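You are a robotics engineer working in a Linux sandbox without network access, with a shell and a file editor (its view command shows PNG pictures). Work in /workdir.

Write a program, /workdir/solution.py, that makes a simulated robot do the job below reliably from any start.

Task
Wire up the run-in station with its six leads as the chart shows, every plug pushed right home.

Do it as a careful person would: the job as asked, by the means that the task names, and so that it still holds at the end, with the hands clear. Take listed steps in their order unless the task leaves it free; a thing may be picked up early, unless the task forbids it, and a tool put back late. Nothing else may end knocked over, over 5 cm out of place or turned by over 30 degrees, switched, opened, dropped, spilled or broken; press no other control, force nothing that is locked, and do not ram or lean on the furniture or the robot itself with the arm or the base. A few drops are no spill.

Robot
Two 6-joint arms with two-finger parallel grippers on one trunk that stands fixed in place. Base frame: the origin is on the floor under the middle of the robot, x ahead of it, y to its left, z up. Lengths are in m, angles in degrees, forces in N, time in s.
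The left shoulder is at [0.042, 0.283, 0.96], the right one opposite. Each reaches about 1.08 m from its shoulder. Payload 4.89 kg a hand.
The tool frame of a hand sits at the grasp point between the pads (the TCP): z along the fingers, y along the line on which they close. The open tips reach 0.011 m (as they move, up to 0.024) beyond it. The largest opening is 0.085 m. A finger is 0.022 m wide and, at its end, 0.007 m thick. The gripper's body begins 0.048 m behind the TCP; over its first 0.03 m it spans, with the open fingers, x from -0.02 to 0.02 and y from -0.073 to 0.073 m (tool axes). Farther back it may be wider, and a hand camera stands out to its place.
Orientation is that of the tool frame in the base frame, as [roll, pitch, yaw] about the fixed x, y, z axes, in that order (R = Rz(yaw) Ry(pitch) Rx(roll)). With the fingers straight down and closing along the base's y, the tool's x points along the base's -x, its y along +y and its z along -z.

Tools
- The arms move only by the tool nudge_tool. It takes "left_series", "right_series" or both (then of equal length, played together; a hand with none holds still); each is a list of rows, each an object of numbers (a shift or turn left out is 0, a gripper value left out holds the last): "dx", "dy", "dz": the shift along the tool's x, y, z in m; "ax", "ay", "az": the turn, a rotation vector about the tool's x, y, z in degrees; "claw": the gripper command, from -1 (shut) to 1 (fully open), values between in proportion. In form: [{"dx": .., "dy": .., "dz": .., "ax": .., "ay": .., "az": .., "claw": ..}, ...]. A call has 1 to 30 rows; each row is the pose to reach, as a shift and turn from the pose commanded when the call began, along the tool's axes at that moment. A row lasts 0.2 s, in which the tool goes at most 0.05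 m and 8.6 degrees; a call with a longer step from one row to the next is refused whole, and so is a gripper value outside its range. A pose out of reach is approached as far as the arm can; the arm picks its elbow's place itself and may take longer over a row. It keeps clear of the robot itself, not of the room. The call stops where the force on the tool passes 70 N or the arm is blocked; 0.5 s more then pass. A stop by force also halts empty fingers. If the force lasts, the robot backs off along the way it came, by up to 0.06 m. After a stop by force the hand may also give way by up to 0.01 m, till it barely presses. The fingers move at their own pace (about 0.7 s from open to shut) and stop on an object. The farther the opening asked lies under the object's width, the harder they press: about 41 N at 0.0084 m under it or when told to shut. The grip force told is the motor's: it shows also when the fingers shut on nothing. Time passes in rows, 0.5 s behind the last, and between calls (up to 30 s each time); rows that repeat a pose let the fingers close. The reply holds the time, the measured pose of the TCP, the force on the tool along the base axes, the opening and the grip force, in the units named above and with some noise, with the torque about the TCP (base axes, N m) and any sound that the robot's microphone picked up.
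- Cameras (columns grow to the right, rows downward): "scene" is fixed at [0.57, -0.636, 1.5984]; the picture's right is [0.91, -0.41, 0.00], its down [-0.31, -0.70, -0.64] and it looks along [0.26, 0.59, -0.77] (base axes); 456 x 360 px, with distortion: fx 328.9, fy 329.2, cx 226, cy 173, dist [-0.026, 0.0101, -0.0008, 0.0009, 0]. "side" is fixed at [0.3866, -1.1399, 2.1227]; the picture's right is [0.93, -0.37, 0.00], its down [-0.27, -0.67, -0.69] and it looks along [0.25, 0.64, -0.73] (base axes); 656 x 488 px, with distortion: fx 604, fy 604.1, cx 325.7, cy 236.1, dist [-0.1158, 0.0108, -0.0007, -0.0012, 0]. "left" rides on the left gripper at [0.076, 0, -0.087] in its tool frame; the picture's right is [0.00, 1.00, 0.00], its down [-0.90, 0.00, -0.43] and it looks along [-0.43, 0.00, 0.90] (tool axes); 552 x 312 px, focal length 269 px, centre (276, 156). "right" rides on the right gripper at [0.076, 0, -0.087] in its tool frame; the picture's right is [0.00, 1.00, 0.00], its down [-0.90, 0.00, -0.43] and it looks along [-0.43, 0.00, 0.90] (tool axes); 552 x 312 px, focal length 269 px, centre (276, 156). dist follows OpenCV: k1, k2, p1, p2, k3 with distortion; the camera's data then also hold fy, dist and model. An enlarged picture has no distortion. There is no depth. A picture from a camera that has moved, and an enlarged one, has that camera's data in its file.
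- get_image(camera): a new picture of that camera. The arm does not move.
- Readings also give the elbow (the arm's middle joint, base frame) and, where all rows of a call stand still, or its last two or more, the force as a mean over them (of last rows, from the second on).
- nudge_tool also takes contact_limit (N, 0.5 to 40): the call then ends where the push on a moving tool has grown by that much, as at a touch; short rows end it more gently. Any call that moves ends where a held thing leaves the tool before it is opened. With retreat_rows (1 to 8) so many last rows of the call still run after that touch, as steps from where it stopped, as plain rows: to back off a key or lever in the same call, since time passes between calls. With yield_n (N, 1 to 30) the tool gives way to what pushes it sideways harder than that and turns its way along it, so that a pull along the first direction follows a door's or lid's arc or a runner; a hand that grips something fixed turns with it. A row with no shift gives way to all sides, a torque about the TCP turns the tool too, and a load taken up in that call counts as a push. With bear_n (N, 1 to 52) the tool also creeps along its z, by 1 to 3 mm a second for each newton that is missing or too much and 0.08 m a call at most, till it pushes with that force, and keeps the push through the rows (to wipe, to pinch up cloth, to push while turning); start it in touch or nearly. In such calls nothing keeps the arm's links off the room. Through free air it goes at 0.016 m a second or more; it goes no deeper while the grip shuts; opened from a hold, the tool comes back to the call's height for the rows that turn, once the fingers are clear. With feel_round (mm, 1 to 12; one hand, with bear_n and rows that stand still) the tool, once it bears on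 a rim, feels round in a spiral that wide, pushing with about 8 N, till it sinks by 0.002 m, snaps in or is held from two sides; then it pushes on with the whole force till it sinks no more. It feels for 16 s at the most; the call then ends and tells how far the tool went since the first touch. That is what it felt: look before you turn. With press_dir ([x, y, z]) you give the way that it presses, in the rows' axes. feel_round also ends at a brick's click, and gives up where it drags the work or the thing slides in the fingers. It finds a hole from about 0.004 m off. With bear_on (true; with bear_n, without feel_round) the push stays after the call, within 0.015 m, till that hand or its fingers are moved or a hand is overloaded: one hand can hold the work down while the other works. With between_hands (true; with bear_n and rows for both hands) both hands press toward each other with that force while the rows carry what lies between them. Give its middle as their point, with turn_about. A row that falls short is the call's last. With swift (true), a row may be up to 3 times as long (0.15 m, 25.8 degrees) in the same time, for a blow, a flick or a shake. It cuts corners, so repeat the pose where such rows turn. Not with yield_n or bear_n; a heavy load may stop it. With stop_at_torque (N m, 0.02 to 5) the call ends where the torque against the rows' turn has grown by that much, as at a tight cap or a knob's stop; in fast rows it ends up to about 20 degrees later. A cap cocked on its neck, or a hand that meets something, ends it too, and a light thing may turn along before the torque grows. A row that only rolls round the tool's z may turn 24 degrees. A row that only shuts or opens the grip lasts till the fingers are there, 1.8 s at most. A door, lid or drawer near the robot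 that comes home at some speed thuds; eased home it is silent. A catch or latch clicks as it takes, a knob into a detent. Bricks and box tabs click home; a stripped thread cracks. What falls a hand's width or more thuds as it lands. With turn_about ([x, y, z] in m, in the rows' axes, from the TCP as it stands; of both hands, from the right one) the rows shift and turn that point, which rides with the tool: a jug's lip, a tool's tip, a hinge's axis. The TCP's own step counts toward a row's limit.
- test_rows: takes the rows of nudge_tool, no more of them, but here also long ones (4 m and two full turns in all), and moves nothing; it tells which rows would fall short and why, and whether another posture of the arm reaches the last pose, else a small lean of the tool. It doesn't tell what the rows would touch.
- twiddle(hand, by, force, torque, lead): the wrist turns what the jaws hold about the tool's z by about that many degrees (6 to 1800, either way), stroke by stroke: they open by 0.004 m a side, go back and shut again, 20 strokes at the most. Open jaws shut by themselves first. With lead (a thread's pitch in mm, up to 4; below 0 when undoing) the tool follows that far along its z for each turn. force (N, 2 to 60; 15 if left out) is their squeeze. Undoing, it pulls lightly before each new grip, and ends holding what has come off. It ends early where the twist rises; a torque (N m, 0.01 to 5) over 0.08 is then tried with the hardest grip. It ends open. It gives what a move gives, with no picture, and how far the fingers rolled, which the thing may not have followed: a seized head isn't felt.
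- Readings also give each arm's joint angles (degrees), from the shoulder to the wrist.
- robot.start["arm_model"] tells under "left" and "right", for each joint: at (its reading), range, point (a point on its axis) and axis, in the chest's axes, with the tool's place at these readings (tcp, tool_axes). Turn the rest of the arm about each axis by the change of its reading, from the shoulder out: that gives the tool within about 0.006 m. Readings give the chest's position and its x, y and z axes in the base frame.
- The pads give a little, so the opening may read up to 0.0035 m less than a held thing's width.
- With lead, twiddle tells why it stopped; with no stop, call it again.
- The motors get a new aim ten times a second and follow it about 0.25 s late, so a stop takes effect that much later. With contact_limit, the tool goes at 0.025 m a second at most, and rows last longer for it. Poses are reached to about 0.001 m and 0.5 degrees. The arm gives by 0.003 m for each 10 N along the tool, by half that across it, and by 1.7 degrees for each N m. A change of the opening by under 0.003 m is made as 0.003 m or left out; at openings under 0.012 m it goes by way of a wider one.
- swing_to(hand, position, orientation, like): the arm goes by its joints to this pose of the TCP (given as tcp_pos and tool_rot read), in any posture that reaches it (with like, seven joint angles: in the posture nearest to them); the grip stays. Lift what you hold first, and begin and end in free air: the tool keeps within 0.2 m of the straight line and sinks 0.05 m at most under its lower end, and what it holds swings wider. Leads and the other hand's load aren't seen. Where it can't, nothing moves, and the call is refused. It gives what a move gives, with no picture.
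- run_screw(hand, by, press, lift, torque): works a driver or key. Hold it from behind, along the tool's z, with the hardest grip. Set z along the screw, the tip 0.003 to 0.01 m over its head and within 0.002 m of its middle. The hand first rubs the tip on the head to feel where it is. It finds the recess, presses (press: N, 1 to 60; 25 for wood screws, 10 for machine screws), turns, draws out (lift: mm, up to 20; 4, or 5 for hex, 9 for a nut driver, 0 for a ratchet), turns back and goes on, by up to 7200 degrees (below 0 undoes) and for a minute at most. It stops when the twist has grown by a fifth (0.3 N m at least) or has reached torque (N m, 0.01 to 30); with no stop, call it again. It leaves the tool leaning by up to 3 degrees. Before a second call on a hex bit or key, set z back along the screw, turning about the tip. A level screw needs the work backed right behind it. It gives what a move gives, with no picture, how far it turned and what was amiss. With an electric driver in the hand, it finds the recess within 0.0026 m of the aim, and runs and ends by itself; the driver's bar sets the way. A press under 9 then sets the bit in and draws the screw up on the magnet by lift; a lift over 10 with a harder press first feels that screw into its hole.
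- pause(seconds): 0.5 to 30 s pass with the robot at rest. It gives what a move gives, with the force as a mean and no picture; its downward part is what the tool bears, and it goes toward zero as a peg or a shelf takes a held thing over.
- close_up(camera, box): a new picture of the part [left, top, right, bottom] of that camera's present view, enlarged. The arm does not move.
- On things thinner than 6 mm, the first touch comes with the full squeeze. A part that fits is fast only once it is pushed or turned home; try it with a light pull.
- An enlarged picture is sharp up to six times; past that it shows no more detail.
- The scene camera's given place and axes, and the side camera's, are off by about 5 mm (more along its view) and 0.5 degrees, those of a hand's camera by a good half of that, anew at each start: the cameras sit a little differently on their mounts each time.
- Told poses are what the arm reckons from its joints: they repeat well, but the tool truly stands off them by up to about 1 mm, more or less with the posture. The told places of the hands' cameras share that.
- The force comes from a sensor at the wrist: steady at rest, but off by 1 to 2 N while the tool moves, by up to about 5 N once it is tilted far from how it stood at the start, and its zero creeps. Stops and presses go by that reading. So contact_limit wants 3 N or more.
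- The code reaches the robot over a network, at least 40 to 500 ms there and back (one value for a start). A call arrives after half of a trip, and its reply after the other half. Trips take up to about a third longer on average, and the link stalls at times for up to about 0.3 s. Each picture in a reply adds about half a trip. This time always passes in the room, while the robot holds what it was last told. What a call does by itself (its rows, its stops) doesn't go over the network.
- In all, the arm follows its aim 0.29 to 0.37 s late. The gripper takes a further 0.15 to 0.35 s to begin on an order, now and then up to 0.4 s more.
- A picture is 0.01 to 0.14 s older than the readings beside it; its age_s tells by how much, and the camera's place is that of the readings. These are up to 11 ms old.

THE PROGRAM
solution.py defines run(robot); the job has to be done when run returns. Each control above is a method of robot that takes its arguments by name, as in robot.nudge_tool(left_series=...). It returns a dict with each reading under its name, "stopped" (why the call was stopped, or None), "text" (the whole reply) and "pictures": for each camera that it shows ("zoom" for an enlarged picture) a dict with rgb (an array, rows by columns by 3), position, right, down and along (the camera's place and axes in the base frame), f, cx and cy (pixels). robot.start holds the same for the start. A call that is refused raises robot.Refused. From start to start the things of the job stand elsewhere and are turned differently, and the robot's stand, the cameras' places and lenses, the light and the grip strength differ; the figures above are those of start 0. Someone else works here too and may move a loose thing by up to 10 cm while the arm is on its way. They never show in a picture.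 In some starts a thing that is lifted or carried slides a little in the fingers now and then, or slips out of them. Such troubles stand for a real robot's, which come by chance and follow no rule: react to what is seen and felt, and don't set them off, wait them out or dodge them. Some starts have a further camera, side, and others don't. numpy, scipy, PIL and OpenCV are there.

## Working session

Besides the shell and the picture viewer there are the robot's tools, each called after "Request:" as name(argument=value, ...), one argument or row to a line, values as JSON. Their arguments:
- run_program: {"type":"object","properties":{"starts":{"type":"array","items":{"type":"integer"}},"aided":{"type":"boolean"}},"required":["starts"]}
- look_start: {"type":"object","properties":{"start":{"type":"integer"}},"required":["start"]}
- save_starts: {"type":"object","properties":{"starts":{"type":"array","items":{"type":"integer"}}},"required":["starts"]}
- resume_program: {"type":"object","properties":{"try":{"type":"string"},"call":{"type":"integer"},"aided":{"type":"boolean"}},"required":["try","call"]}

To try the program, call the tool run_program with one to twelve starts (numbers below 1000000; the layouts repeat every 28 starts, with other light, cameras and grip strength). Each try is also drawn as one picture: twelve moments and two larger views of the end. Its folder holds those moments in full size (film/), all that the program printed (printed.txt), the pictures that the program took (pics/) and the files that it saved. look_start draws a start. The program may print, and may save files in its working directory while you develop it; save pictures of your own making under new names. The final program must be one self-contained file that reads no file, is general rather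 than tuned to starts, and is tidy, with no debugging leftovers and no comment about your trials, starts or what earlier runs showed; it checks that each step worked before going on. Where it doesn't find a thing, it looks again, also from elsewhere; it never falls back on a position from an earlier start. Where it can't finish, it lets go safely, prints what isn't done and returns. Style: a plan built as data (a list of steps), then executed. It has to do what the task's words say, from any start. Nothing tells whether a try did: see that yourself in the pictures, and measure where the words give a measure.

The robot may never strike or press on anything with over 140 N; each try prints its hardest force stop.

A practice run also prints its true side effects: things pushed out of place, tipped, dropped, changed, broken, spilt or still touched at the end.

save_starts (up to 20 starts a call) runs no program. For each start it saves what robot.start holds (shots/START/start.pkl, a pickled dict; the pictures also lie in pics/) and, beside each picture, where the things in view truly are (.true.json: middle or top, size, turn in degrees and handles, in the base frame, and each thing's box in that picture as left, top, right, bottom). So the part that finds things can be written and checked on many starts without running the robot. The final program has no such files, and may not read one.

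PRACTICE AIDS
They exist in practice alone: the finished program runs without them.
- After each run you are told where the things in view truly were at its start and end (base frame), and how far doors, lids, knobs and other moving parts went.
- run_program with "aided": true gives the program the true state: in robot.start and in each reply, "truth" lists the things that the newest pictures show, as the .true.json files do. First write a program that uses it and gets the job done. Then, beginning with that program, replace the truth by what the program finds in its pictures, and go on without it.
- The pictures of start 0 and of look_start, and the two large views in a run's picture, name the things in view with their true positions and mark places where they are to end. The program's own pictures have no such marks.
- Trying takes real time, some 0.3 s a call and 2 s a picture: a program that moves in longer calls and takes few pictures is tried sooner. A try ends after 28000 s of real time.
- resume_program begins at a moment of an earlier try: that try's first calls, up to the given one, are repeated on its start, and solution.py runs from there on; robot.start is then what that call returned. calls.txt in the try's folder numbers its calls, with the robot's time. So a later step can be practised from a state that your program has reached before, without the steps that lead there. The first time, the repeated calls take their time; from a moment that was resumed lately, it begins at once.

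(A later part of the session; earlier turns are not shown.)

Request:
run_program(
  starts=[251,231,232,233,234,239,240,241,242,243,244,245],
)

```text
start 251: the program ran to its end; ended at 1515 s after 770 calls; force stops 0; side effects: none; picture: runs/040_start251/film.png
truly, at the start (base frame, m): black station lead middle [0.733, 0.269, 0.743]; black lead plug middle [0.77, 0.531, 0.746], turned -9.0 degrees; black lead plug middle [0.685, 0.009, 0.746], turned 169.0 degrees; white station lead middle [0.772, 0.211, 0.743]; white lead plug middle [0.828, 0.469, 0.744], turned -10.0 degrees; white lead plug middle [0.735, -0.05, 0.752], turned 178.0 degrees; blue station lead middle [0.826, -0.076, 0.743]; blue lead plug middle [0.846, 0.189, 0.745], turned -5.0 degrees; blue lead plug middle [0.805, -0.341, 0.745], turned 175.0 degrees; red station lead middle [0.775, 0.099, 0.744]; red lead plug middle [0.822, 0.358, 0.747], turned -4.0 degrees; red lead plug middle [0.706, -0.157, 0.745], turned 168.0 degrees; green station lead middle [0.772, 0.017, 0.744]; green lead plug middle [0.75, 0.284, 0.745], turned 3.0 degrees; green lead plug middle [0.781, -0.251, 0.745], turned -178.0 degrees; yellow station lead middle [0.728, -0.079, 0.743]
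truly, at the end (base frame, m): black station lead middle [0.752, 0.29, 0.758]; black lead plug middle [0.874, 0.435, 0.774], turned 91.0 degrees; black lead plug middle [0.874, 0.145, 0.773], turned 89.0 degrees; white station lead middle [0.746, 0.227, 0.755]; white lead plug middle [0.874, 0.335, 0.774], turned -90.0 degrees; white lead plug middle [0.874, 0.107, 0.774], turned -90.0 degrees; blue station lead middle [0.757, -0.065, 0.755]; blue lead plug middle [0.874, 0.069, 0.774], turned -90.0 degrees; blue lead plug middle [0.874, -0.133, 0.774], turned -90.0 degrees; red station lead middle [0.758, 0.162, 0.754]; red lead plug middle [0.874, 0.233, 0.774], turned -90.0 degrees; red lead plug middle [0.874, 0.031, 0.774], turned -90.0 degrees; green station lead middle [0.752, -0.147, 0.755]; green lead plug middle [0.877, -0.007, 0.774], turned -90.0 degrees; green lead plug middle [0.877, -0.23, 0.774], turned -90.0 degrees; yellow station lead middle [0.751, -0.179, 0.757]
All twelve plugs are home.

start 231: the program ran to its end; ended at 1722 s after 754 calls; force stops 0; side effects: none; picture: runs/040_start231/film.png
truly, at the start (base frame, m): black station lead middle [0.693, 0.231, 0.743]; black lead plug middle [0.745, 0.491, 0.746], turned -9.0 degrees; black lead plug middle [0.64, -0.029, 0.746], turned 169.0 degrees; white station lead middle [0.749, 0.183, 0.743]; white lead plug middle [0.701, 0.443, 0.744], turned 6.0 degrees; white lead plug middle [0.815, -0.074, 0.744], turned -169.0 degrees; blue station lead middle [0.765, -0.103, 0.743]; blue lead plug middle [0.8, 0.16, 0.745], turned -10.0 degrees; blue lead plug middle [0.74, -0.367, 0.745], turned 175.0 degrees; red station lead middle [0.734, 0.052, 0.743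]; red lead plug middle [0.704, 0.315, 0.748], turned 9.0 degrees; red lead plug middle [0.74, -0.213, 0.747], turned 179.0 degrees; green station lead middle [0.749, -0.015, 0.744]; green lead plug middle [0.779, 0.248, 0.745], turned 0.0 degrees; green lead plug middle [0.722, -0.278, 0.745], turned -174.0 degrees; yellow station lead middle [0.671, -0.182, 0.744]
truly, at the end (base frame, m): black station lead middle [0.702, 0.24, 0.754]; black lead plug middle [0.824, 0.385, 0.774], turned -90.0 degrees; black lead plug middle [0.824, 0.095, 0.774], turned -91.0 degrees; white station lead middle [0.714, 0.189, 0.756]; white lead plug middle [0.824, 0.285, 0.774], turned -90.0 degrees; white lead plug middle [0.824, 0.057, 0.774], turned -90.0 degrees; blue station lead middle [0.705, -0.113, 0.757]; blue lead plug middle [0.824, 0.019, 0.774], turned -90.0 degrees; blue lead plug middle [0.824, -0.183, 0.774], turned -89.0 degrees; red station lead middle [0.705, 0.112, 0.755]; red lead plug middle [0.824, 0.183, 0.774], turned -91.0 degrees; red lead plug middle [0.824, -0.019, 0.773], turned -90.0 degrees; green station lead middle [0.705, -0.199, 0.753]; green lead plug middle [0.827, -0.057, 0.774], turned -90.0 degrees; green lead plug middle [0.827, -0.28, 0.774], turned -90.0 degrees; yellow station lead middle [0.701, -0.234, 0.757]
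All twelve plugs are home.

start 232: the program ran to its end; ended at 1588 s after 702 calls; force stops 0; side effects: none; picture: runs/040_start232/film.png
truly, at the start (base frame, m): black station lead middle [0.632, 0.057, 0.743]; black lead plug middle [0.65, 0.32, 0.746], turned -4.0 degrees; black lead plug middle [0.611, -0.205, 0.746], turned -176.0 degrees; white station lead middle [0.726, -0.091, 0.742]; white lead plug middle [0.702, 0.173, 0.744], turned 5.0 degrees; white lead plug middle [0.75, -0.356, 0.744], turned -175.0 degrees; blue station lead middle [0.797, -0.283, 0.743]; blue lead plug middle [0.81, -0.019, 0.747], turned -7.0 degrees; blue lead plug middle [0.814, -0.547, 0.745], turned -176.0 degrees; red station lead middle [0.787, 0.042, 0.743]; red lead plug middle [0.749, 0.305, 0.745], turned 5.0 degrees; red lead plug middle [0.813, -0.219, 0.747], turned 173.0 degrees; green station lead middle [0.826, -0.188, 0.743]; green lead plug middle [0.822, 0.08, 0.745], turned 1.0 degrees; green lead plug middle [0.828, -0.456, 0.745], turned -179.0 degrees; yellow station lead middle [0.63, -0.171, 0.744]
truly, at the end (base frame, m): black station lead middle [0.702, 0.137, 0.756]; black lead plug middle [0.824, 0.285, 0.774], turned -90.0 degrees; black lead plug middle [0.824, -0.005, 0.774], turned -90.0 degrees; white station lead middle [0.698, 0.086, 0.755]; white lead plug middle [0.824, 0.185, 0.774], turned -91.0 degrees; white lead plug middle [0.824, -0.043, 0.774], turned -90.0 degrees; blue station lead middle [0.705, -0.216, 0.755]; blue lead plug middle [0.824, -0.081, 0.774], turned -90.0 degrees; blue lead plug middle [0.824, -0.283, 0.774], turned -89.0 degrees; red station lead middle [0.709, 0.014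, 0.754]; red lead plug middle [0.824, 0.083, 0.774], turned -91.0 degrees; red lead plug middle [0.824, -0.119, 0.774], turned -90.0 degrees; green station lead middle [0.71, -0.289, 0.756]; green lead plug middle [0.827, -0.157, 0.774], turned 90.0 degrees; green lead plug middle [0.827, -0.38, 0.774], turned 90.0 degrees; yellow station lead middle [0.701, -0.338, 0.757]
All twelve plugs are home.

start 233: the program ran to its end; ended at 1389 s after 683 calls; force stops 0; side effects: none; picture: runs/040_start233/film.png
truly, at the start (base frame, m): black station lead middle [0.735, 0.032, 0.745]; black lead plug middle [0.842, 0.252, 0.75], turned -54.0 degrees; black lead plug middle [0.734, -0.226, 0.746], turned -177.0 degrees; white station lead middle [0.721, 0.11, 0.742]; white lead plug middle [0.695, 0.374, 0.744], turned 6.0 degrees; white lead plug middle [0.739, -0.155, 0.744], turned -172.0 degrees; blue station lead middle [0.838, -0.123, 0.743]; blue lead plug middle [0.861, 0.142, 0.748], turned -5.0 degrees; blue lead plug middle [0.819, -0.388, 0.745], turned 176.0 degrees; red station lead middle [0.856, 0.076, 0.743]; red lead plug middle [0.834, 0.341, 0.745], turned 4.0 degrees; red lead plug middle [0.876, -0.189, 0.745], turned -179.0 degrees; green station lead middle [0.835, -0.249, 0.744]; green lead plug middle [0.675, -0.07, 0.746], turned 72.0 degrees; green lead plug middle [0.885, -0.503, 0.746], turned -176.0 degrees; yellow station lead middle [0.701, -0.111, 0.743]
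truly, at the end (base frame, m): black station lead middle [0.752, 0.244, 0.756]; black lead plug middle [0.874, 0.385, 0.774], turned 90.0 degrees; black lead plug middle [0.873, 0.095, 0.773], turned 90.0 degrees; white station lead middle [0.746, 0.176, 0.758]; white lead plug middle [0.874, 0.285, 0.774], turned -90.0 degrees; white lead plug middle [0.874, 0.057, 0.774], turned -89.0 degrees; blue station lead middle [0.757, -0.118, 0.757]; blue lead plug middle [0.874, 0.019, 0.775], turned -90.0 degrees; blue lead plug middle [0.874, -0.183, 0.774], turned -90.0 degrees; red station lead middle [0.749, 0.081, 0.75]; red lead plug middle [0.874, 0.183, 0.773], turned -90.0 degrees; red lead plug middle [0.874, -0.019, 0.773], turned -90.0 degrees; green station lead middle [0.758, -0.184, 0.761]; green lead plug middle [0.877, -0.057, 0.774], turned 90.0 degrees; green lead plug middle [0.877, -0.28, 0.774], turned 90.0 degrees; yellow station lead middle [0.751, -0.233, 0.755]
All twelve plugs are home.

start 234: the program ran to its end; ended at 1500 s after 733 calls; force stops 0; side effects: none; picture: runs/040_start234/film.png
truly, at the start (base frame, m): black station lead middle [0.646, 0.153, 0.743]; black lead plug middle [0.656, 0.417, 0.746], turned -2.0 degrees; black lead plug middle [0.635, -0.112, 0.746], turned 178.0 degrees; white station lead middle [0.768, 0.134, 0.742]; white lead plug middle [0.718, 0.395, 0.744], turned 11.0 degrees; white lead plug middle [0.823, -0.125, 0.744], turned -170.0 degrees; blue station lead middle [0.784, -0.095, 0.744]; blue lead plug middle [0.819, 0.163, 0.745], turned -17.0 degrees; blue lead plug middle [0.819, -0.354, 0.746], turned -168.0 degrees; red station lead middle [0.774, 0.187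, 0.743]; red lead plug middle [0.788, 0.45, 0.745], turned -5.0 degrees; red lead plug middle [0.745, -0.076, 0.745], turned 174.0 degrees; green station lead middle [0.801, -0.242, 0.743]; green lead plug middle [0.804, 0.024, 0.746], turned -1.0 degrees; green lead plug middle [0.803, -0.506, 0.746], turned -170.0 degrees; yellow station lead middle [0.684, -0.012, 0.743]
truly, at the end (base frame, m): black station lead middle [0.702, 0.239, 0.757]; black lead plug middle [0.824, 0.385, 0.773], turned -90.0 degrees; black lead plug middle [0.824, 0.095, 0.774], turned -90.0 degrees; white station lead middle [0.699, 0.191, 0.753]; white lead plug middle [0.824, 0.285, 0.774], turned -90.0 degrees; white lead plug middle [0.824, 0.057, 0.774], turned -90.0 degrees; blue station lead middle [0.692, -0.085, 0.753]; blue lead plug middle [0.824, 0.019, 0.774], turned -90.0 degrees; blue lead plug middle [0.824, -0.183, 0.774], turned -90.0 degrees; red station lead middle [0.692, 0.079, 0.754]; red lead plug middle [0.824, 0.183, 0.774], turned -90.0 degrees; red lead plug middle [0.824, -0.019, 0.774], turned -90.0 degrees; green station lead middle [0.7, -0.195, 0.754]; green lead plug middle [0.827, -0.057, 0.774], turned -90.0 degrees; green lead plug middle [0.827, -0.28, 0.774], turned -90.0 degrees; yellow station lead middle [0.701, -0.237, 0.758]
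All twelve plugs are home.

start 239: the program ran to its end; ended at 1960 s after 922 calls; force stops 0; side effects: none; picture: runs/040_start239/film.png
truly, at the start (base frame, m): black station lead middle [0.669, 0.173, 0.743]; black lead plug middle [0.661, 0.438, 0.746], turned 2.0 degrees; black lead plug middle [0.675, -0.091, 0.746], turned -178.0 degrees; white station lead middle [0.782, 0.04, 0.744]; white lead plug middle [0.84, 0.293, 0.744], turned 2.0 degrees; white lead plug middle [0.728, -0.215, 0.745], turned 167.0 degrees; blue station lead middle [0.858, -0.116, 0.743]; blue lead plug middle [0.869, 0.15, 0.745], turned -2.0 degrees; blue lead plug middle [0.847, -0.381, 0.745], turned 178.0 degrees; red station lead middle [0.821, 0.117, 0.744]; red lead plug middle [0.779, 0.379, 0.745], turned 7.0 degrees; red lead plug middle [0.83, -0.146, 0.745], turned 172.0 degrees; green station lead middle [0.752, -0.043, 0.743]; green lead plug middle [0.763, 0.225, 0.745], turned -2.0 degrees; green lead plug middle [0.748, -0.31, 0.745], turned 178.0 degrees; yellow station lead middle [0.795, -0.182, 0.743]
truly, at the end (base frame, m): black station lead middle [0.758, 0.293, 0.755]; black lead plug middle [0.874, 0.435, 0.774], turned -90.0 degrees; black lead plug middle [0.874, 0.145, 0.774], turned -90.0 degrees; white station lead middle [0.769, 0.218, 0.753]; white lead plug middle [0.874, 0.335, 0.774], turned -90.0 degrees; white lead plug middle [0.874, 0.106, 0.775], turned -88.0 degrees; blue station lead middle [0.756, -0.04, 0.752]; blue lead plug middle [0.874, 0.069, 0.774], turned -90.0 degrees; blue lead plug middle [0.874, -0.133, 0.774], turned -89.0 degrees; red station lead middle [0.749, 0.159, 0.752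]; red lead plug middle [0.874, 0.233, 0.774], turned -90.0 degrees; red lead plug middle [0.874, 0.031, 0.774], turned -90.0 degrees; green station lead middle [0.763, -0.159, 0.752]; green lead plug middle [0.877, -0.007, 0.774], turned -90.0 degrees; green lead plug middle [0.877, -0.23, 0.774], turned -90.0 degrees; yellow station lead middle [0.752, -0.189, 0.755]
Setback: the white plug is no longer where it was.
Setback: the white lead slipped out of the fingers.
Setback: the white plug is no longer where it was.
All twelve plugs are home.

start 240: the program ran to its end; ended at 1319 s after 612 calls; force stops 0; side effects: none; picture: runs/040_start240/film.png
truly, at the start (base frame, m): black station lead middle [0.616, 0.029, 0.743]; black lead plug middle [0.616, 0.294, 0.746], turned 0.0 degrees; black lead plug middle [0.614, -0.236, 0.746], turned 180.0 degrees; white station lead middle [0.654, -0.07, 0.742]; white lead plug middle [0.69, 0.193, 0.744], turned -8.0 degrees; white lead plug middle [0.618, -0.333, 0.744], turned 172.0 degrees; blue station lead middle [0.763, -0.221, 0.743]; blue lead plug middle [0.77, 0.044, 0.745], turned -1.0 degrees; blue lead plug middle [0.756, -0.486, 0.745], turned 179.0 degrees; red station lead middle [0.824, 0.069, 0.743]; red lead plug middle [0.827, 0.334, 0.745], turned -1.0 degrees; red lead plug middle [0.827, -0.196, 0.745], turned 180.0 degrees; green station lead middle [0.808, -0.244, 0.743]; green lead plug middle [0.804, 0.024, 0.745], turned 0.0 degrees; green lead plug middle [0.808, -0.512, 0.745], turned -180.0 degrees; yellow station lead middle [0.688, -0.142, 0.743]
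truly, at the end (base frame, m): black station lead middle [0.702, 0.137, 0.755]; black lead plug middle [0.823, 0.285, 0.773], turned -90.0 degrees; black lead plug middle [0.824, -0.005, 0.774], turned -91.0 degrees; white station lead middle [0.698, 0.086, 0.755]; white lead plug middle [0.824, 0.185, 0.774], turned -90.0 degrees; white lead plug middle [0.824, -0.043, 0.774], turned -90.0 degrees; blue station lead middle [0.692, -0.182, 0.754]; blue lead plug middle [0.824, -0.081, 0.774], turned -90.0 degrees; blue lead plug middle [0.824, -0.283, 0.774], turned -90.0 degrees; red station lead middle [0.708, 0.012, 0.754]; red lead plug middle [0.824, 0.083, 0.774], turned -90.0 degrees; red lead plug middle [0.824, -0.119, 0.774], turned -90.0 degrees; green station lead middle [0.699, -0.291, 0.754]; green lead plug middle [0.827, -0.157, 0.774], turned -90.0 degrees; green lead plug middle [0.827, -0.38, 0.774], turned -90.0 degrees; yellow station lead middle [0.701, -0.335, 0.758]
All twelve plugs are home.

start 241: the program ran to its end; ended at 1394 s after 600 calls; force stops 0; side effects: none; picture: runs/040_start241/film.png
truly, at the start (base frame, m): black station lead middle [0.662, 0.039, 0.743]; black lead plug middle [0.668, 0.303, 0.746], turned -1.0 degrees; black lead plug middle [0.657, -0.226, 0.746], turned 179.0 degrees; white station lead middle [0.732, -0.07, 0.742]; white lead plug middle [0.744, 0.193, 0.744], turned 0.0 degrees; white lead plug middle [0.732, -0.33, 0.744], turned -166.0 degrees; blue station lead middle [0.857, -0.241, 0.743]; blue lead plug middle [0.862, 0.024, 0.745], turned -2.0 degrees; blue lead plug middle [0.854, -0.507, 0.745], turned 179.0 degrees; red station lead middle [0.822,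 0.014, 0.743]; red lead plug middle [0.852, 0.277, 0.745], turned -7.0 degrees; red lead plug middle [0.791, -0.25, 0.745], turned 173.0 degrees; green station lead middle [0.735, -0.146, 0.746]; green lead plug middle [0.679, 0.105, 0.745], turned -164.0 degrees; green lead plug middle [0.649, -0.355, 0.745], turned -64.0 degrees; yellow station lead middle [0.812, -0.364, 0.743]
truly, at the end (base frame, m): black station lead middle [0.752, 0.087, 0.757]; black lead plug middle [0.874, 0.235, 0.774], turned -90.0 degrees; black lead plug middle [0.874, -0.055, 0.774], turned -91.0 degrees; white station lead middle [0.748, 0.037, 0.755]; white lead plug middle [0.874, 0.135, 0.774], turned -90.0 degrees; white lead plug middle [0.874, -0.093, 0.774], turned -90.0 degrees; blue station lead middle [0.754, -0.257, 0.754]; blue lead plug middle [0.874, -0.131, 0.774], turned -90.0 degrees; blue lead plug middle [0.874, -0.333, 0.774], turned -90.0 degrees; red station lead middle [0.757, -0.037, 0.755]; red lead plug middle [0.874, 0.033, 0.774], turned -91.0 degrees; red lead plug middle [0.874, -0.169, 0.774], turned -90.0 degrees; green station lead middle [0.744, -0.313, 0.758]; green lead plug middle [0.877, -0.207, 0.774], turned 90.0 degrees; green lead plug middle [0.877, -0.43, 0.774], turned 90.0 degrees; yellow station lead middle [0.752, -0.388, 0.755]
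All twelve plugs are home.

start 242: the program ran to its end; ended at 1628 s after 719 calls; force stops 0; side effects: none; picture: runs/040_start242/film.png
truly, at the start (base frame, m): black station lead middle [0.634, -0.008, 0.743]; black lead plug middle [0.648, 0.256, 0.746], turned -3.0 degrees; black lead plug middle [0.619, -0.272, 0.746], turned 177.0 degrees; white station lead middle [0.776, 0.095, 0.743]; white lead plug middle [0.738, 0.358, 0.744], turned 8.0 degrees; white lead plug middle [0.808, -0.168, 0.745], turned -176.0 degrees; blue station lead middle [0.802, -0.163, 0.743]; blue lead plug middle [0.805, 0.103, 0.745], turned 0.0 degrees; blue lead plug middle [0.802, -0.428, 0.745], turned 180.0 degrees; red station lead middle [0.823, 0.0, 0.743]; red lead plug middle [0.81, 0.266, 0.745], turned 2.0 degrees; red lead plug middle [0.826, -0.264, 0.745], turned 173.0 degrees; green station lead middle [0.717, -0.223, 0.743]; green lead plug middle [0.712, 0.045, 0.745], turned 1.0 degrees; green lead plug middle [0.72, -0.491, 0.745], turned -179.0 degrees; yellow station lead middle [0.635, -0.222, 0.743]
truly, at the end (base frame, m): black station lead middle [0.702, 0.138, 0.757]; black lead plug middle [0.824, 0.285, 0.773], turned -90.0 degrees; black lead plug middle [0.824, -0.005, 0.774], turned -90.0 degrees; white station lead middle [0.699, 0.092, 0.753]; white lead plug middle [0.824, 0.185, 0.774], turned -90.0 degrees; white lead plug middle [0.824, -0.043, 0.774], turned -90.0 degrees; blue station lead middle [0.708, -0.219, 0.758]; blue lead plug middle [0.824, -0.081, 0.774], turned -90.0 degrees; blue lead plug middle [0.824, -0.283, 0.774], turned -90.0 degrees; red station lead middle [0.692, -0.019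, 0.754]; red lead plug middle [0.824, 0.083, 0.774], turned -90.0 degrees; red lead plug middle [0.824, -0.119, 0.774], turned -90.0 degrees; green station lead middle [0.701, -0.294, 0.755]; green lead plug middle [0.827, -0.157, 0.774], turned -90.0 degrees; green lead plug middle [0.827, -0.38, 0.774], turned -90.0 degrees; yellow station lead middle [0.702, -0.333, 0.756]
All twelve plugs are home.

start 243: the program ran to its end; ended at 2360 s after 1038 calls; force stops 0; side effects: none; picture: runs/040_start243/film.png
truly, at the start (base frame, m): black station lead middle [0.803, -0.044, 0.743]; black lead plug middle [0.813, 0.22, 0.746], turned -3.0 degrees; black lead plug middle [0.792, -0.309, 0.746], turned 178.0 degrees; white station lead middle [0.736, 0.115, 0.742]; white lead plug middle [0.721, 0.379, 0.744], turned 0.0 degrees; white lead plug middle [0.75, -0.149, 0.744], turned -176.0 degrees; blue station lead middle [0.772, -0.117, 0.744]; blue lead plug middle [0.704, 0.139, 0.745], turned 18.0 degrees; blue lead plug middle [0.828, -0.376, 0.745], turned -166.0 degrees; red station lead middle [0.859, 0.051, 0.743]; red lead plug middle [0.87, 0.316, 0.745], turned -2.0 degrees; red lead plug middle [0.849, -0.214, 0.745], turned 178.0 degrees; green station lead middle [0.871, -0.246, 0.743]; green lead plug middle [0.881, 0.021, 0.745], turned -9.0 degrees; green lead plug middle [0.879, -0.514, 0.745], turned -178.0 degrees; yellow station lead middle [0.728, -0.124, 0.744]
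truly, at the end (base frame, m): black station lead middle [0.751, 0.191, 0.756]; black lead plug middle [0.874, 0.335, 0.773], turned 91.0 degrees; black lead plug middle [0.874, 0.045, 0.774], turned 90.0 degrees; white station lead middle [0.745, 0.114, 0.756]; white lead plug middle [0.874, 0.235, 0.774], turned -90.0 degrees; white lead plug middle [0.874, 0.007, 0.774], turned -90.0 degrees; blue station lead middle [0.742, -0.133, 0.757]; blue lead plug middle [0.874, -0.031, 0.773], turned -90.0 degrees; blue lead plug middle [0.874, -0.233, 0.774], turned -90.0 degrees; red station lead middle [0.754, 0.055, 0.754]; red lead plug middle [0.874, 0.133, 0.774], turned -90.0 degrees; red lead plug middle [0.874, -0.069, 0.774], turned -90.0 degrees; green station lead middle [0.75, -0.239, 0.757]; green lead plug middle [0.877, -0.107, 0.774], turned 90.0 degrees; green lead plug middle [0.877, -0.33, 0.774], turned 90.0 degrees; yellow station lead middle [0.752, -0.284, 0.757]
Setback: the white plug cannot be got at.
All twelve plugs are home.

start 244: the program ran to its end; ended at 1663 s after 835 calls; force stops 0; side effects: none; picture: runs/040_start244/film.png
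truly, at the start (base frame, m): black station lead middle [0.725, 0.162, 0.744]; black lead plug middle [0.78, 0.42, 0.746], turned -10.0 degrees; black lead plug middle [0.68, -0.096, 0.746], turned -179.0 degrees; white station lead middle [0.786, 0.138, 0.742]; white lead plug middle [0.837, 0.399, 0.744], turned -11.0 degrees; white lead plug middle [0.734, -0.122, 0.744], turned 169.0 degrees; blue station lead middle [0.855, -0.072, 0.743]; blue lead plug middle [0.845, 0.193, 0.745], turned 2.0 degrees; blue lead plug middle [0.866, -0.338, 0.745], turned -178.0 degrees; red station lead middle [0.811, 0.011, 0.743]; red lead plug middle [0.832, 0.276, 0.745], turned -5.0 degrees; red lead plug middle [0.789, -0.254, 0.745], turned 175.0 degrees; green station lead middle [0.846, -0.259, 0.743]; green lead plug middle [0.846, 0.009, 0.745], turned -4.0 degrees; green lead plug middle [0.85, -0.527, 0.745], turned -180.0 degrees; yellow station lead middle [0.697, -0.136, 0.743]
truly, at the end (base frame, m): black station lead middle [0.752, 0.186, 0.756]; black lead plug middle [0.874, 0.335, 0.774], turned -90.0 degrees; black lead plug middle [0.874, 0.045, 0.774], turned -90.0 degrees; white station lead middle [0.748, 0.137, 0.755]; white lead plug middle [0.874, 0.235, 0.774], turned -90.0 degrees; white lead plug middle [0.874, 0.007, 0.774], turned -90.0 degrees; blue station lead middle [0.768, -0.175, 0.76]; blue lead plug middle [0.874, -0.031, 0.774], turned -90.0 degrees; blue lead plug middle [0.874, -0.233, 0.774], turned -90.0 degrees; red station lead middle [0.753, 0.051, 0.754]; red lead plug middle [0.874, 0.133, 0.774], turned -90.0 degrees; red lead plug middle [0.874, -0.069, 0.774], turned -90.0 degrees; green station lead middle [0.764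, -0.253, 0.756]; green lead plug middle [0.877, -0.107, 0.774], turned -90.0 degrees; green lead plug middle [0.877, -0.33, 0.774], turned -89.0 degrees; yellow station lead middle [0.752, -0.283, 0.755]
All twelve plugs are home.

start 245: the program ran to its end; ended at 1545 s after 740 calls; force stops 0; side effects: none; picture: runs/040_start245/film.png
truly, at the start (base frame, m): black station lead middle [0.617, 0.194, 0.743]; black lead plug middle [0.613, 0.459, 0.746], turned 1.0 degrees; black lead plug middle [0.621, -0.071, 0.746], turned -179.0 degrees; white station lead middle [0.805, 0.149, 0.742]; white lead plug middle [0.794, 0.414, 0.744], turned -1.0 degrees; white lead plug middle [0.81, -0.116, 0.744], turned -180.0 degrees; blue station lead middle [0.782, -0.031, 0.743]; blue lead plug middle [0.777, 0.233, 0.745], turned -3.0 degrees; blue lead plug middle [0.779, -0.295, 0.745], turned -179.0 degrees; red station lead middle [0.682, 0.12, 0.743]; red lead plug middle [0.735, 0.38, 0.745], turned -12.0 degrees; red lead plug middle [0.629, -0.14, 0.745], turned 168.0 degrees; green station lead middle [0.787, 0.042, 0.744]; green lead plug middle [0.831, 0.301, 0.745], turned 3.0 degrees; green lead plug middle [0.727, -0.216, 0.745], turned 171.0 degrees; yellow station lead middle [0.699, -0.113, 0.743]
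truly, at the end (base frame, m): black station lead middle [0.702, 0.338, 0.757]; black lead plug middle [0.824, 0.485, 0.774], turned -90.0 degrees; black lead plug middle [0.824, 0.195, 0.774], turned -90.0 degrees; white station lead middle [0.698, 0.288, 0.753]; white lead plug middle [0.824, 0.385, 0.774], turned -90.0 degrees; white lead plug middle [0.824, 0.157, 0.774], turned -90.0 degrees; blue station lead middle [0.706, -0.011, 0.752]; blue lead plug middle [0.824, 0.119, 0.774], turned -90.0 degrees; blue lead plug middle [0.824, -0.083, 0.774], turned -89.0 degrees; red station lead middle [0.692, 0.178, 0.754]; red lead plug middle [0.824, 0.283, 0.774], turned -90.0 degrees; red lead plug middle [0.824, 0.081, 0.774], turned -90.0 degrees; green station lead middle [0.701, -0.096, 0.755]; green lead plug middle [0.827, 0.043, 0.774], turned -90.0 degrees; green lead plug middle [0.827, -0.18, 0.774], turned -90.0 degrees; yellow station lead middle [0.701, -0.135, 0.757]
All twelve plugs are home.
```

```bash
cd /workdir && cmp solution.py dev/final_L.py && cmp solution.py runs/040_start251/solution.py && ls runs/040_start251/film | tail -5 && ls runs/040_start251/pics | tail -26 | head -8 && python - <<'EOF'
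import glob,cv2,numpy as np
tiles=[];ends=[]
for d in sorted(glob.glob('/workdir/runs/040_*')):
    P=sorted(glob.glob(d+'/pics/*.png'),key=lambda p:int(p.split('/')[-1].split('_')[0]))
    def yellow(im):
        b,g,r=[im[...,i].astype(float)+8 for i in range(3)]
        h,w=b.shape; m=(np.log(g/b)>0.85)&(np.log(r/g)<0.35)&(np.log(r/g)>0.0)
        return m[h//3:2*h//3,int(w*.45):int(w*.55)].mean()
    ims=[cv2.imread(p) for p in P[-16:]]
    idx=[i for i,im in enumerate(ims) if yellow(im)>0.25][-2:]
    for i in idx:
        im=ims[i];h,w=im.shape[:2]; t=cv2.resize(im[:, w//2-h//2:w//2+h//2],(230,230)); cv2.putText(t,d[-3:],(4,16),0,.55,(255,255,255),2); tiles.append(t)
    print(d[-3:],len(P),idx)
    f=cv2.imread(d+'/film.png'); t=cv2.resize(f[400:600,990:1250],(455,350)); cv2.putText(t,d[-3:],(4,20),0,.7,(0,255,255),2); ends.append(t)
while len(tiles)%8: tiles.append(np.zeros_like(tiles[0]))
cv2.imwrite('/workdir/view/yellow_end.png',np.vstack([np.hstack(tiles[i:i+8]) for i in range(0,len(tiles),8)]))
cv2.imwrite('/workdir/view/ends.png',np.vstack([np.hstack(ends[i:i+4]) for i in range(0,12,4)]))
EOF
```

```text
07_748s.png
08_881s.png
09_1085s.png
10_1272s.png
11_1515s.png
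797_zoom.json
797_zoom.png
808_zoom.json
808_zoom.png
810_zoom.json
810_zoom.png
812_zoom.json
812_zoom.png
231 184 [4, 7]
232 173 [4, 7]
233 165 [3, 6]
234 181 [4, 7]
239 239 [4, 7]
240 148 [4, 7]
241 150 [4, 7]
242 178 [4, 7]
243 289 [3, 6]
244 213 [3, 6]
245 182 [4, 7]
251 197 [4, 7]
```

View /workdir/view/yellow_end.png

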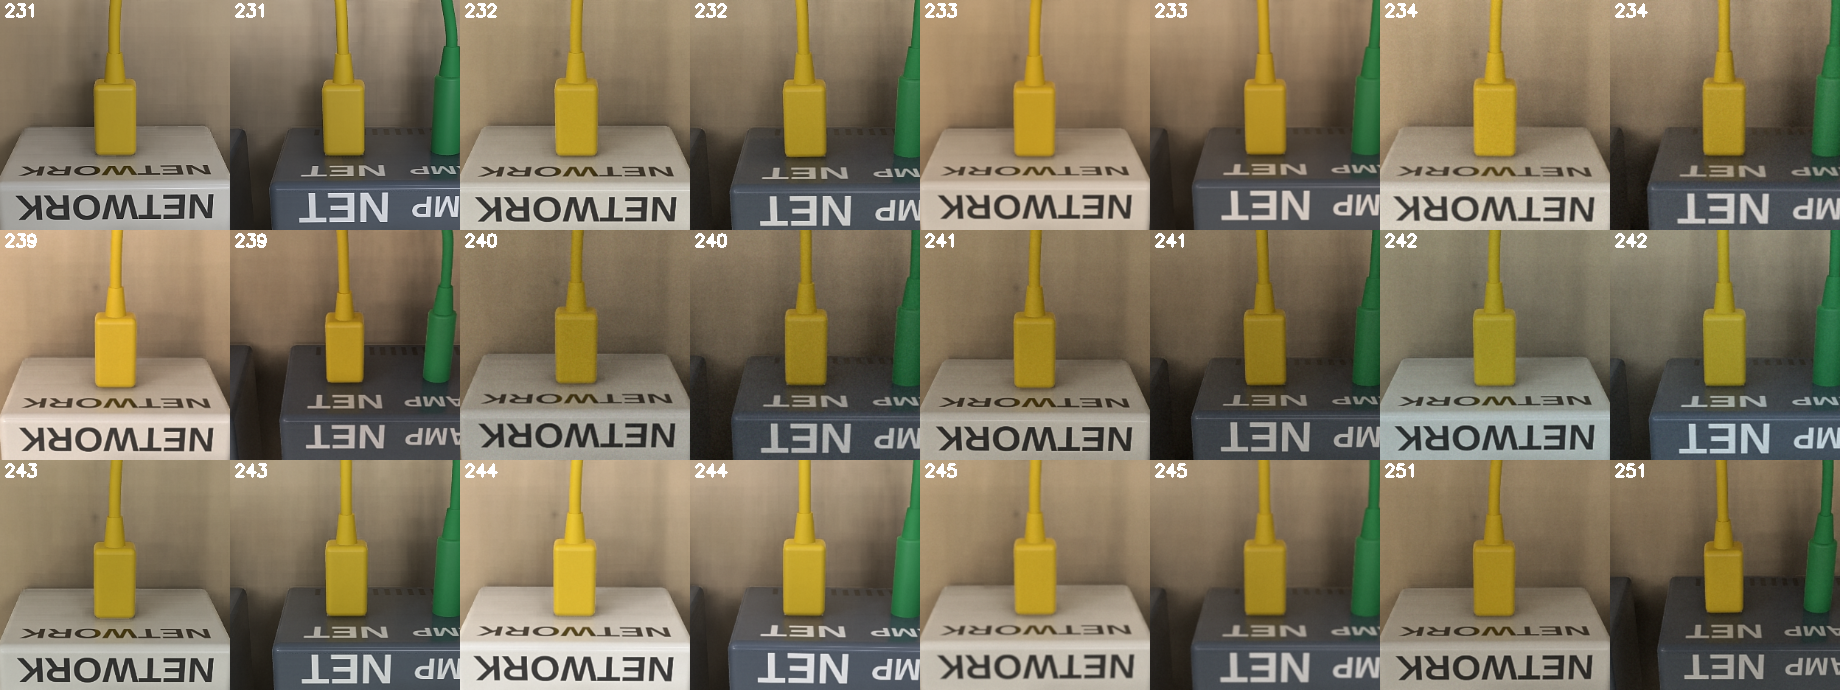

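View /workdir/view/ends.png

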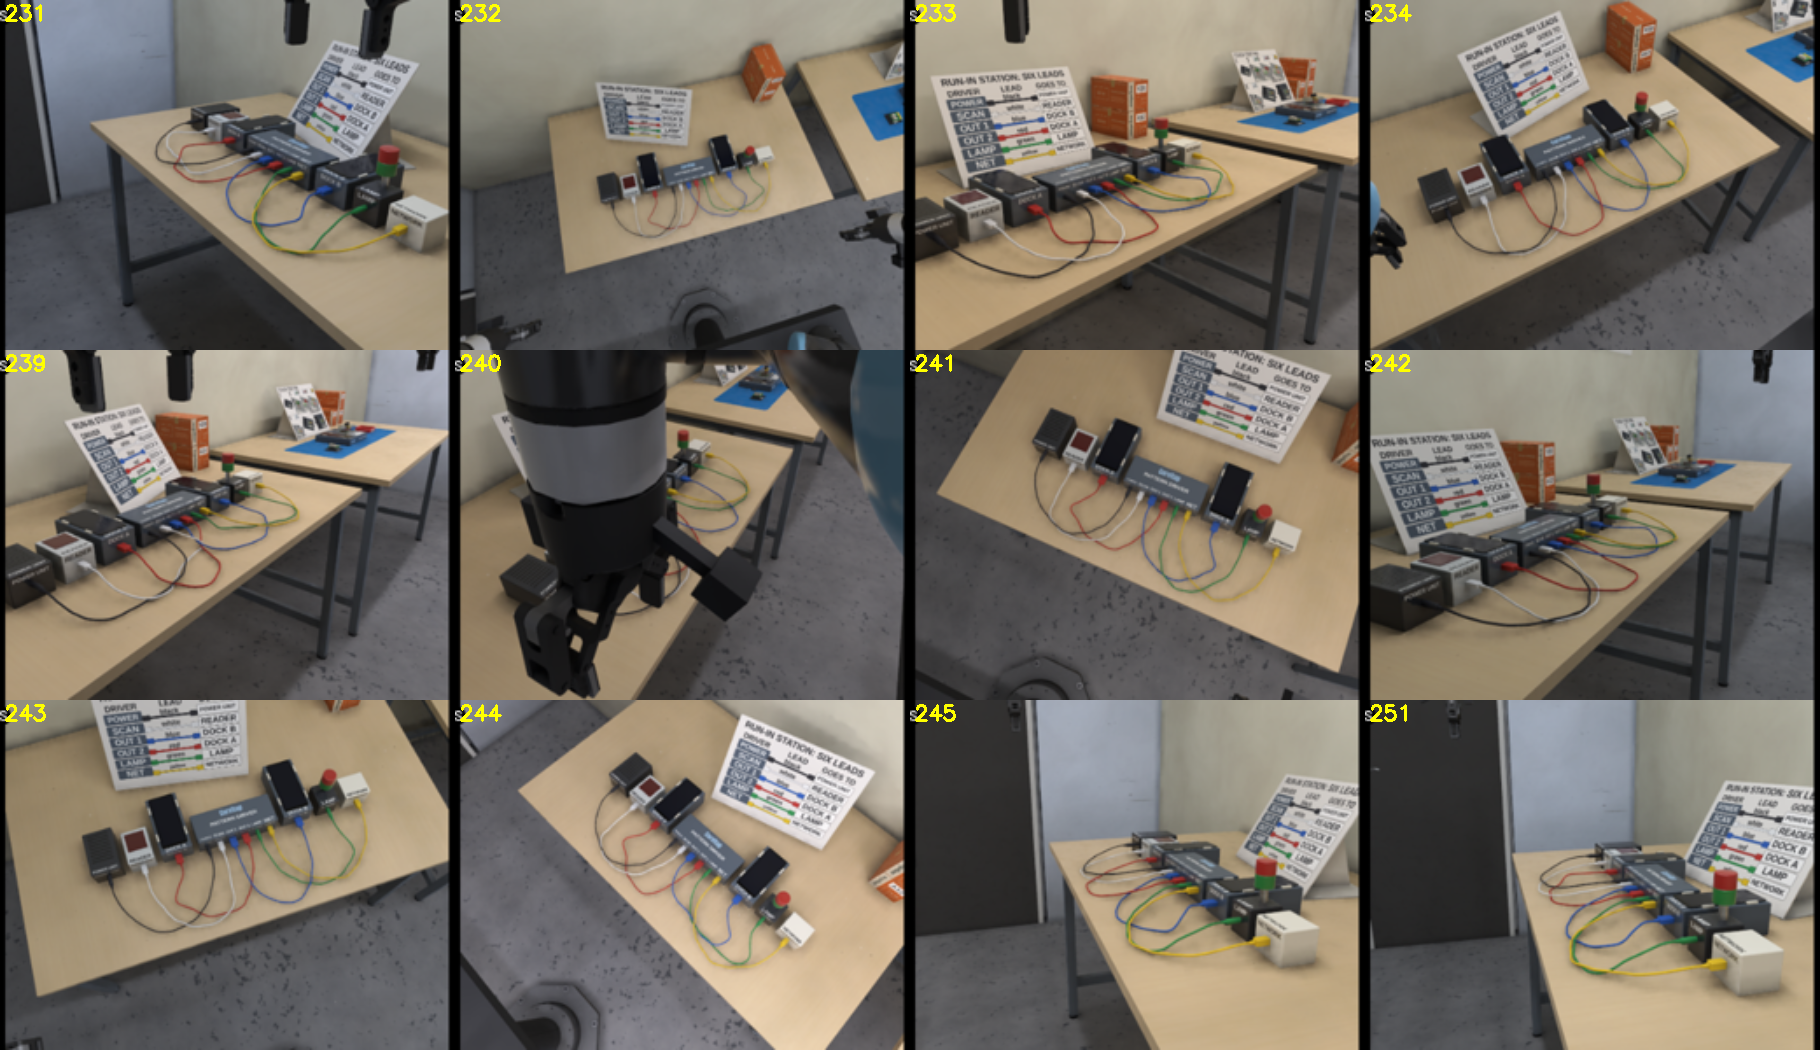

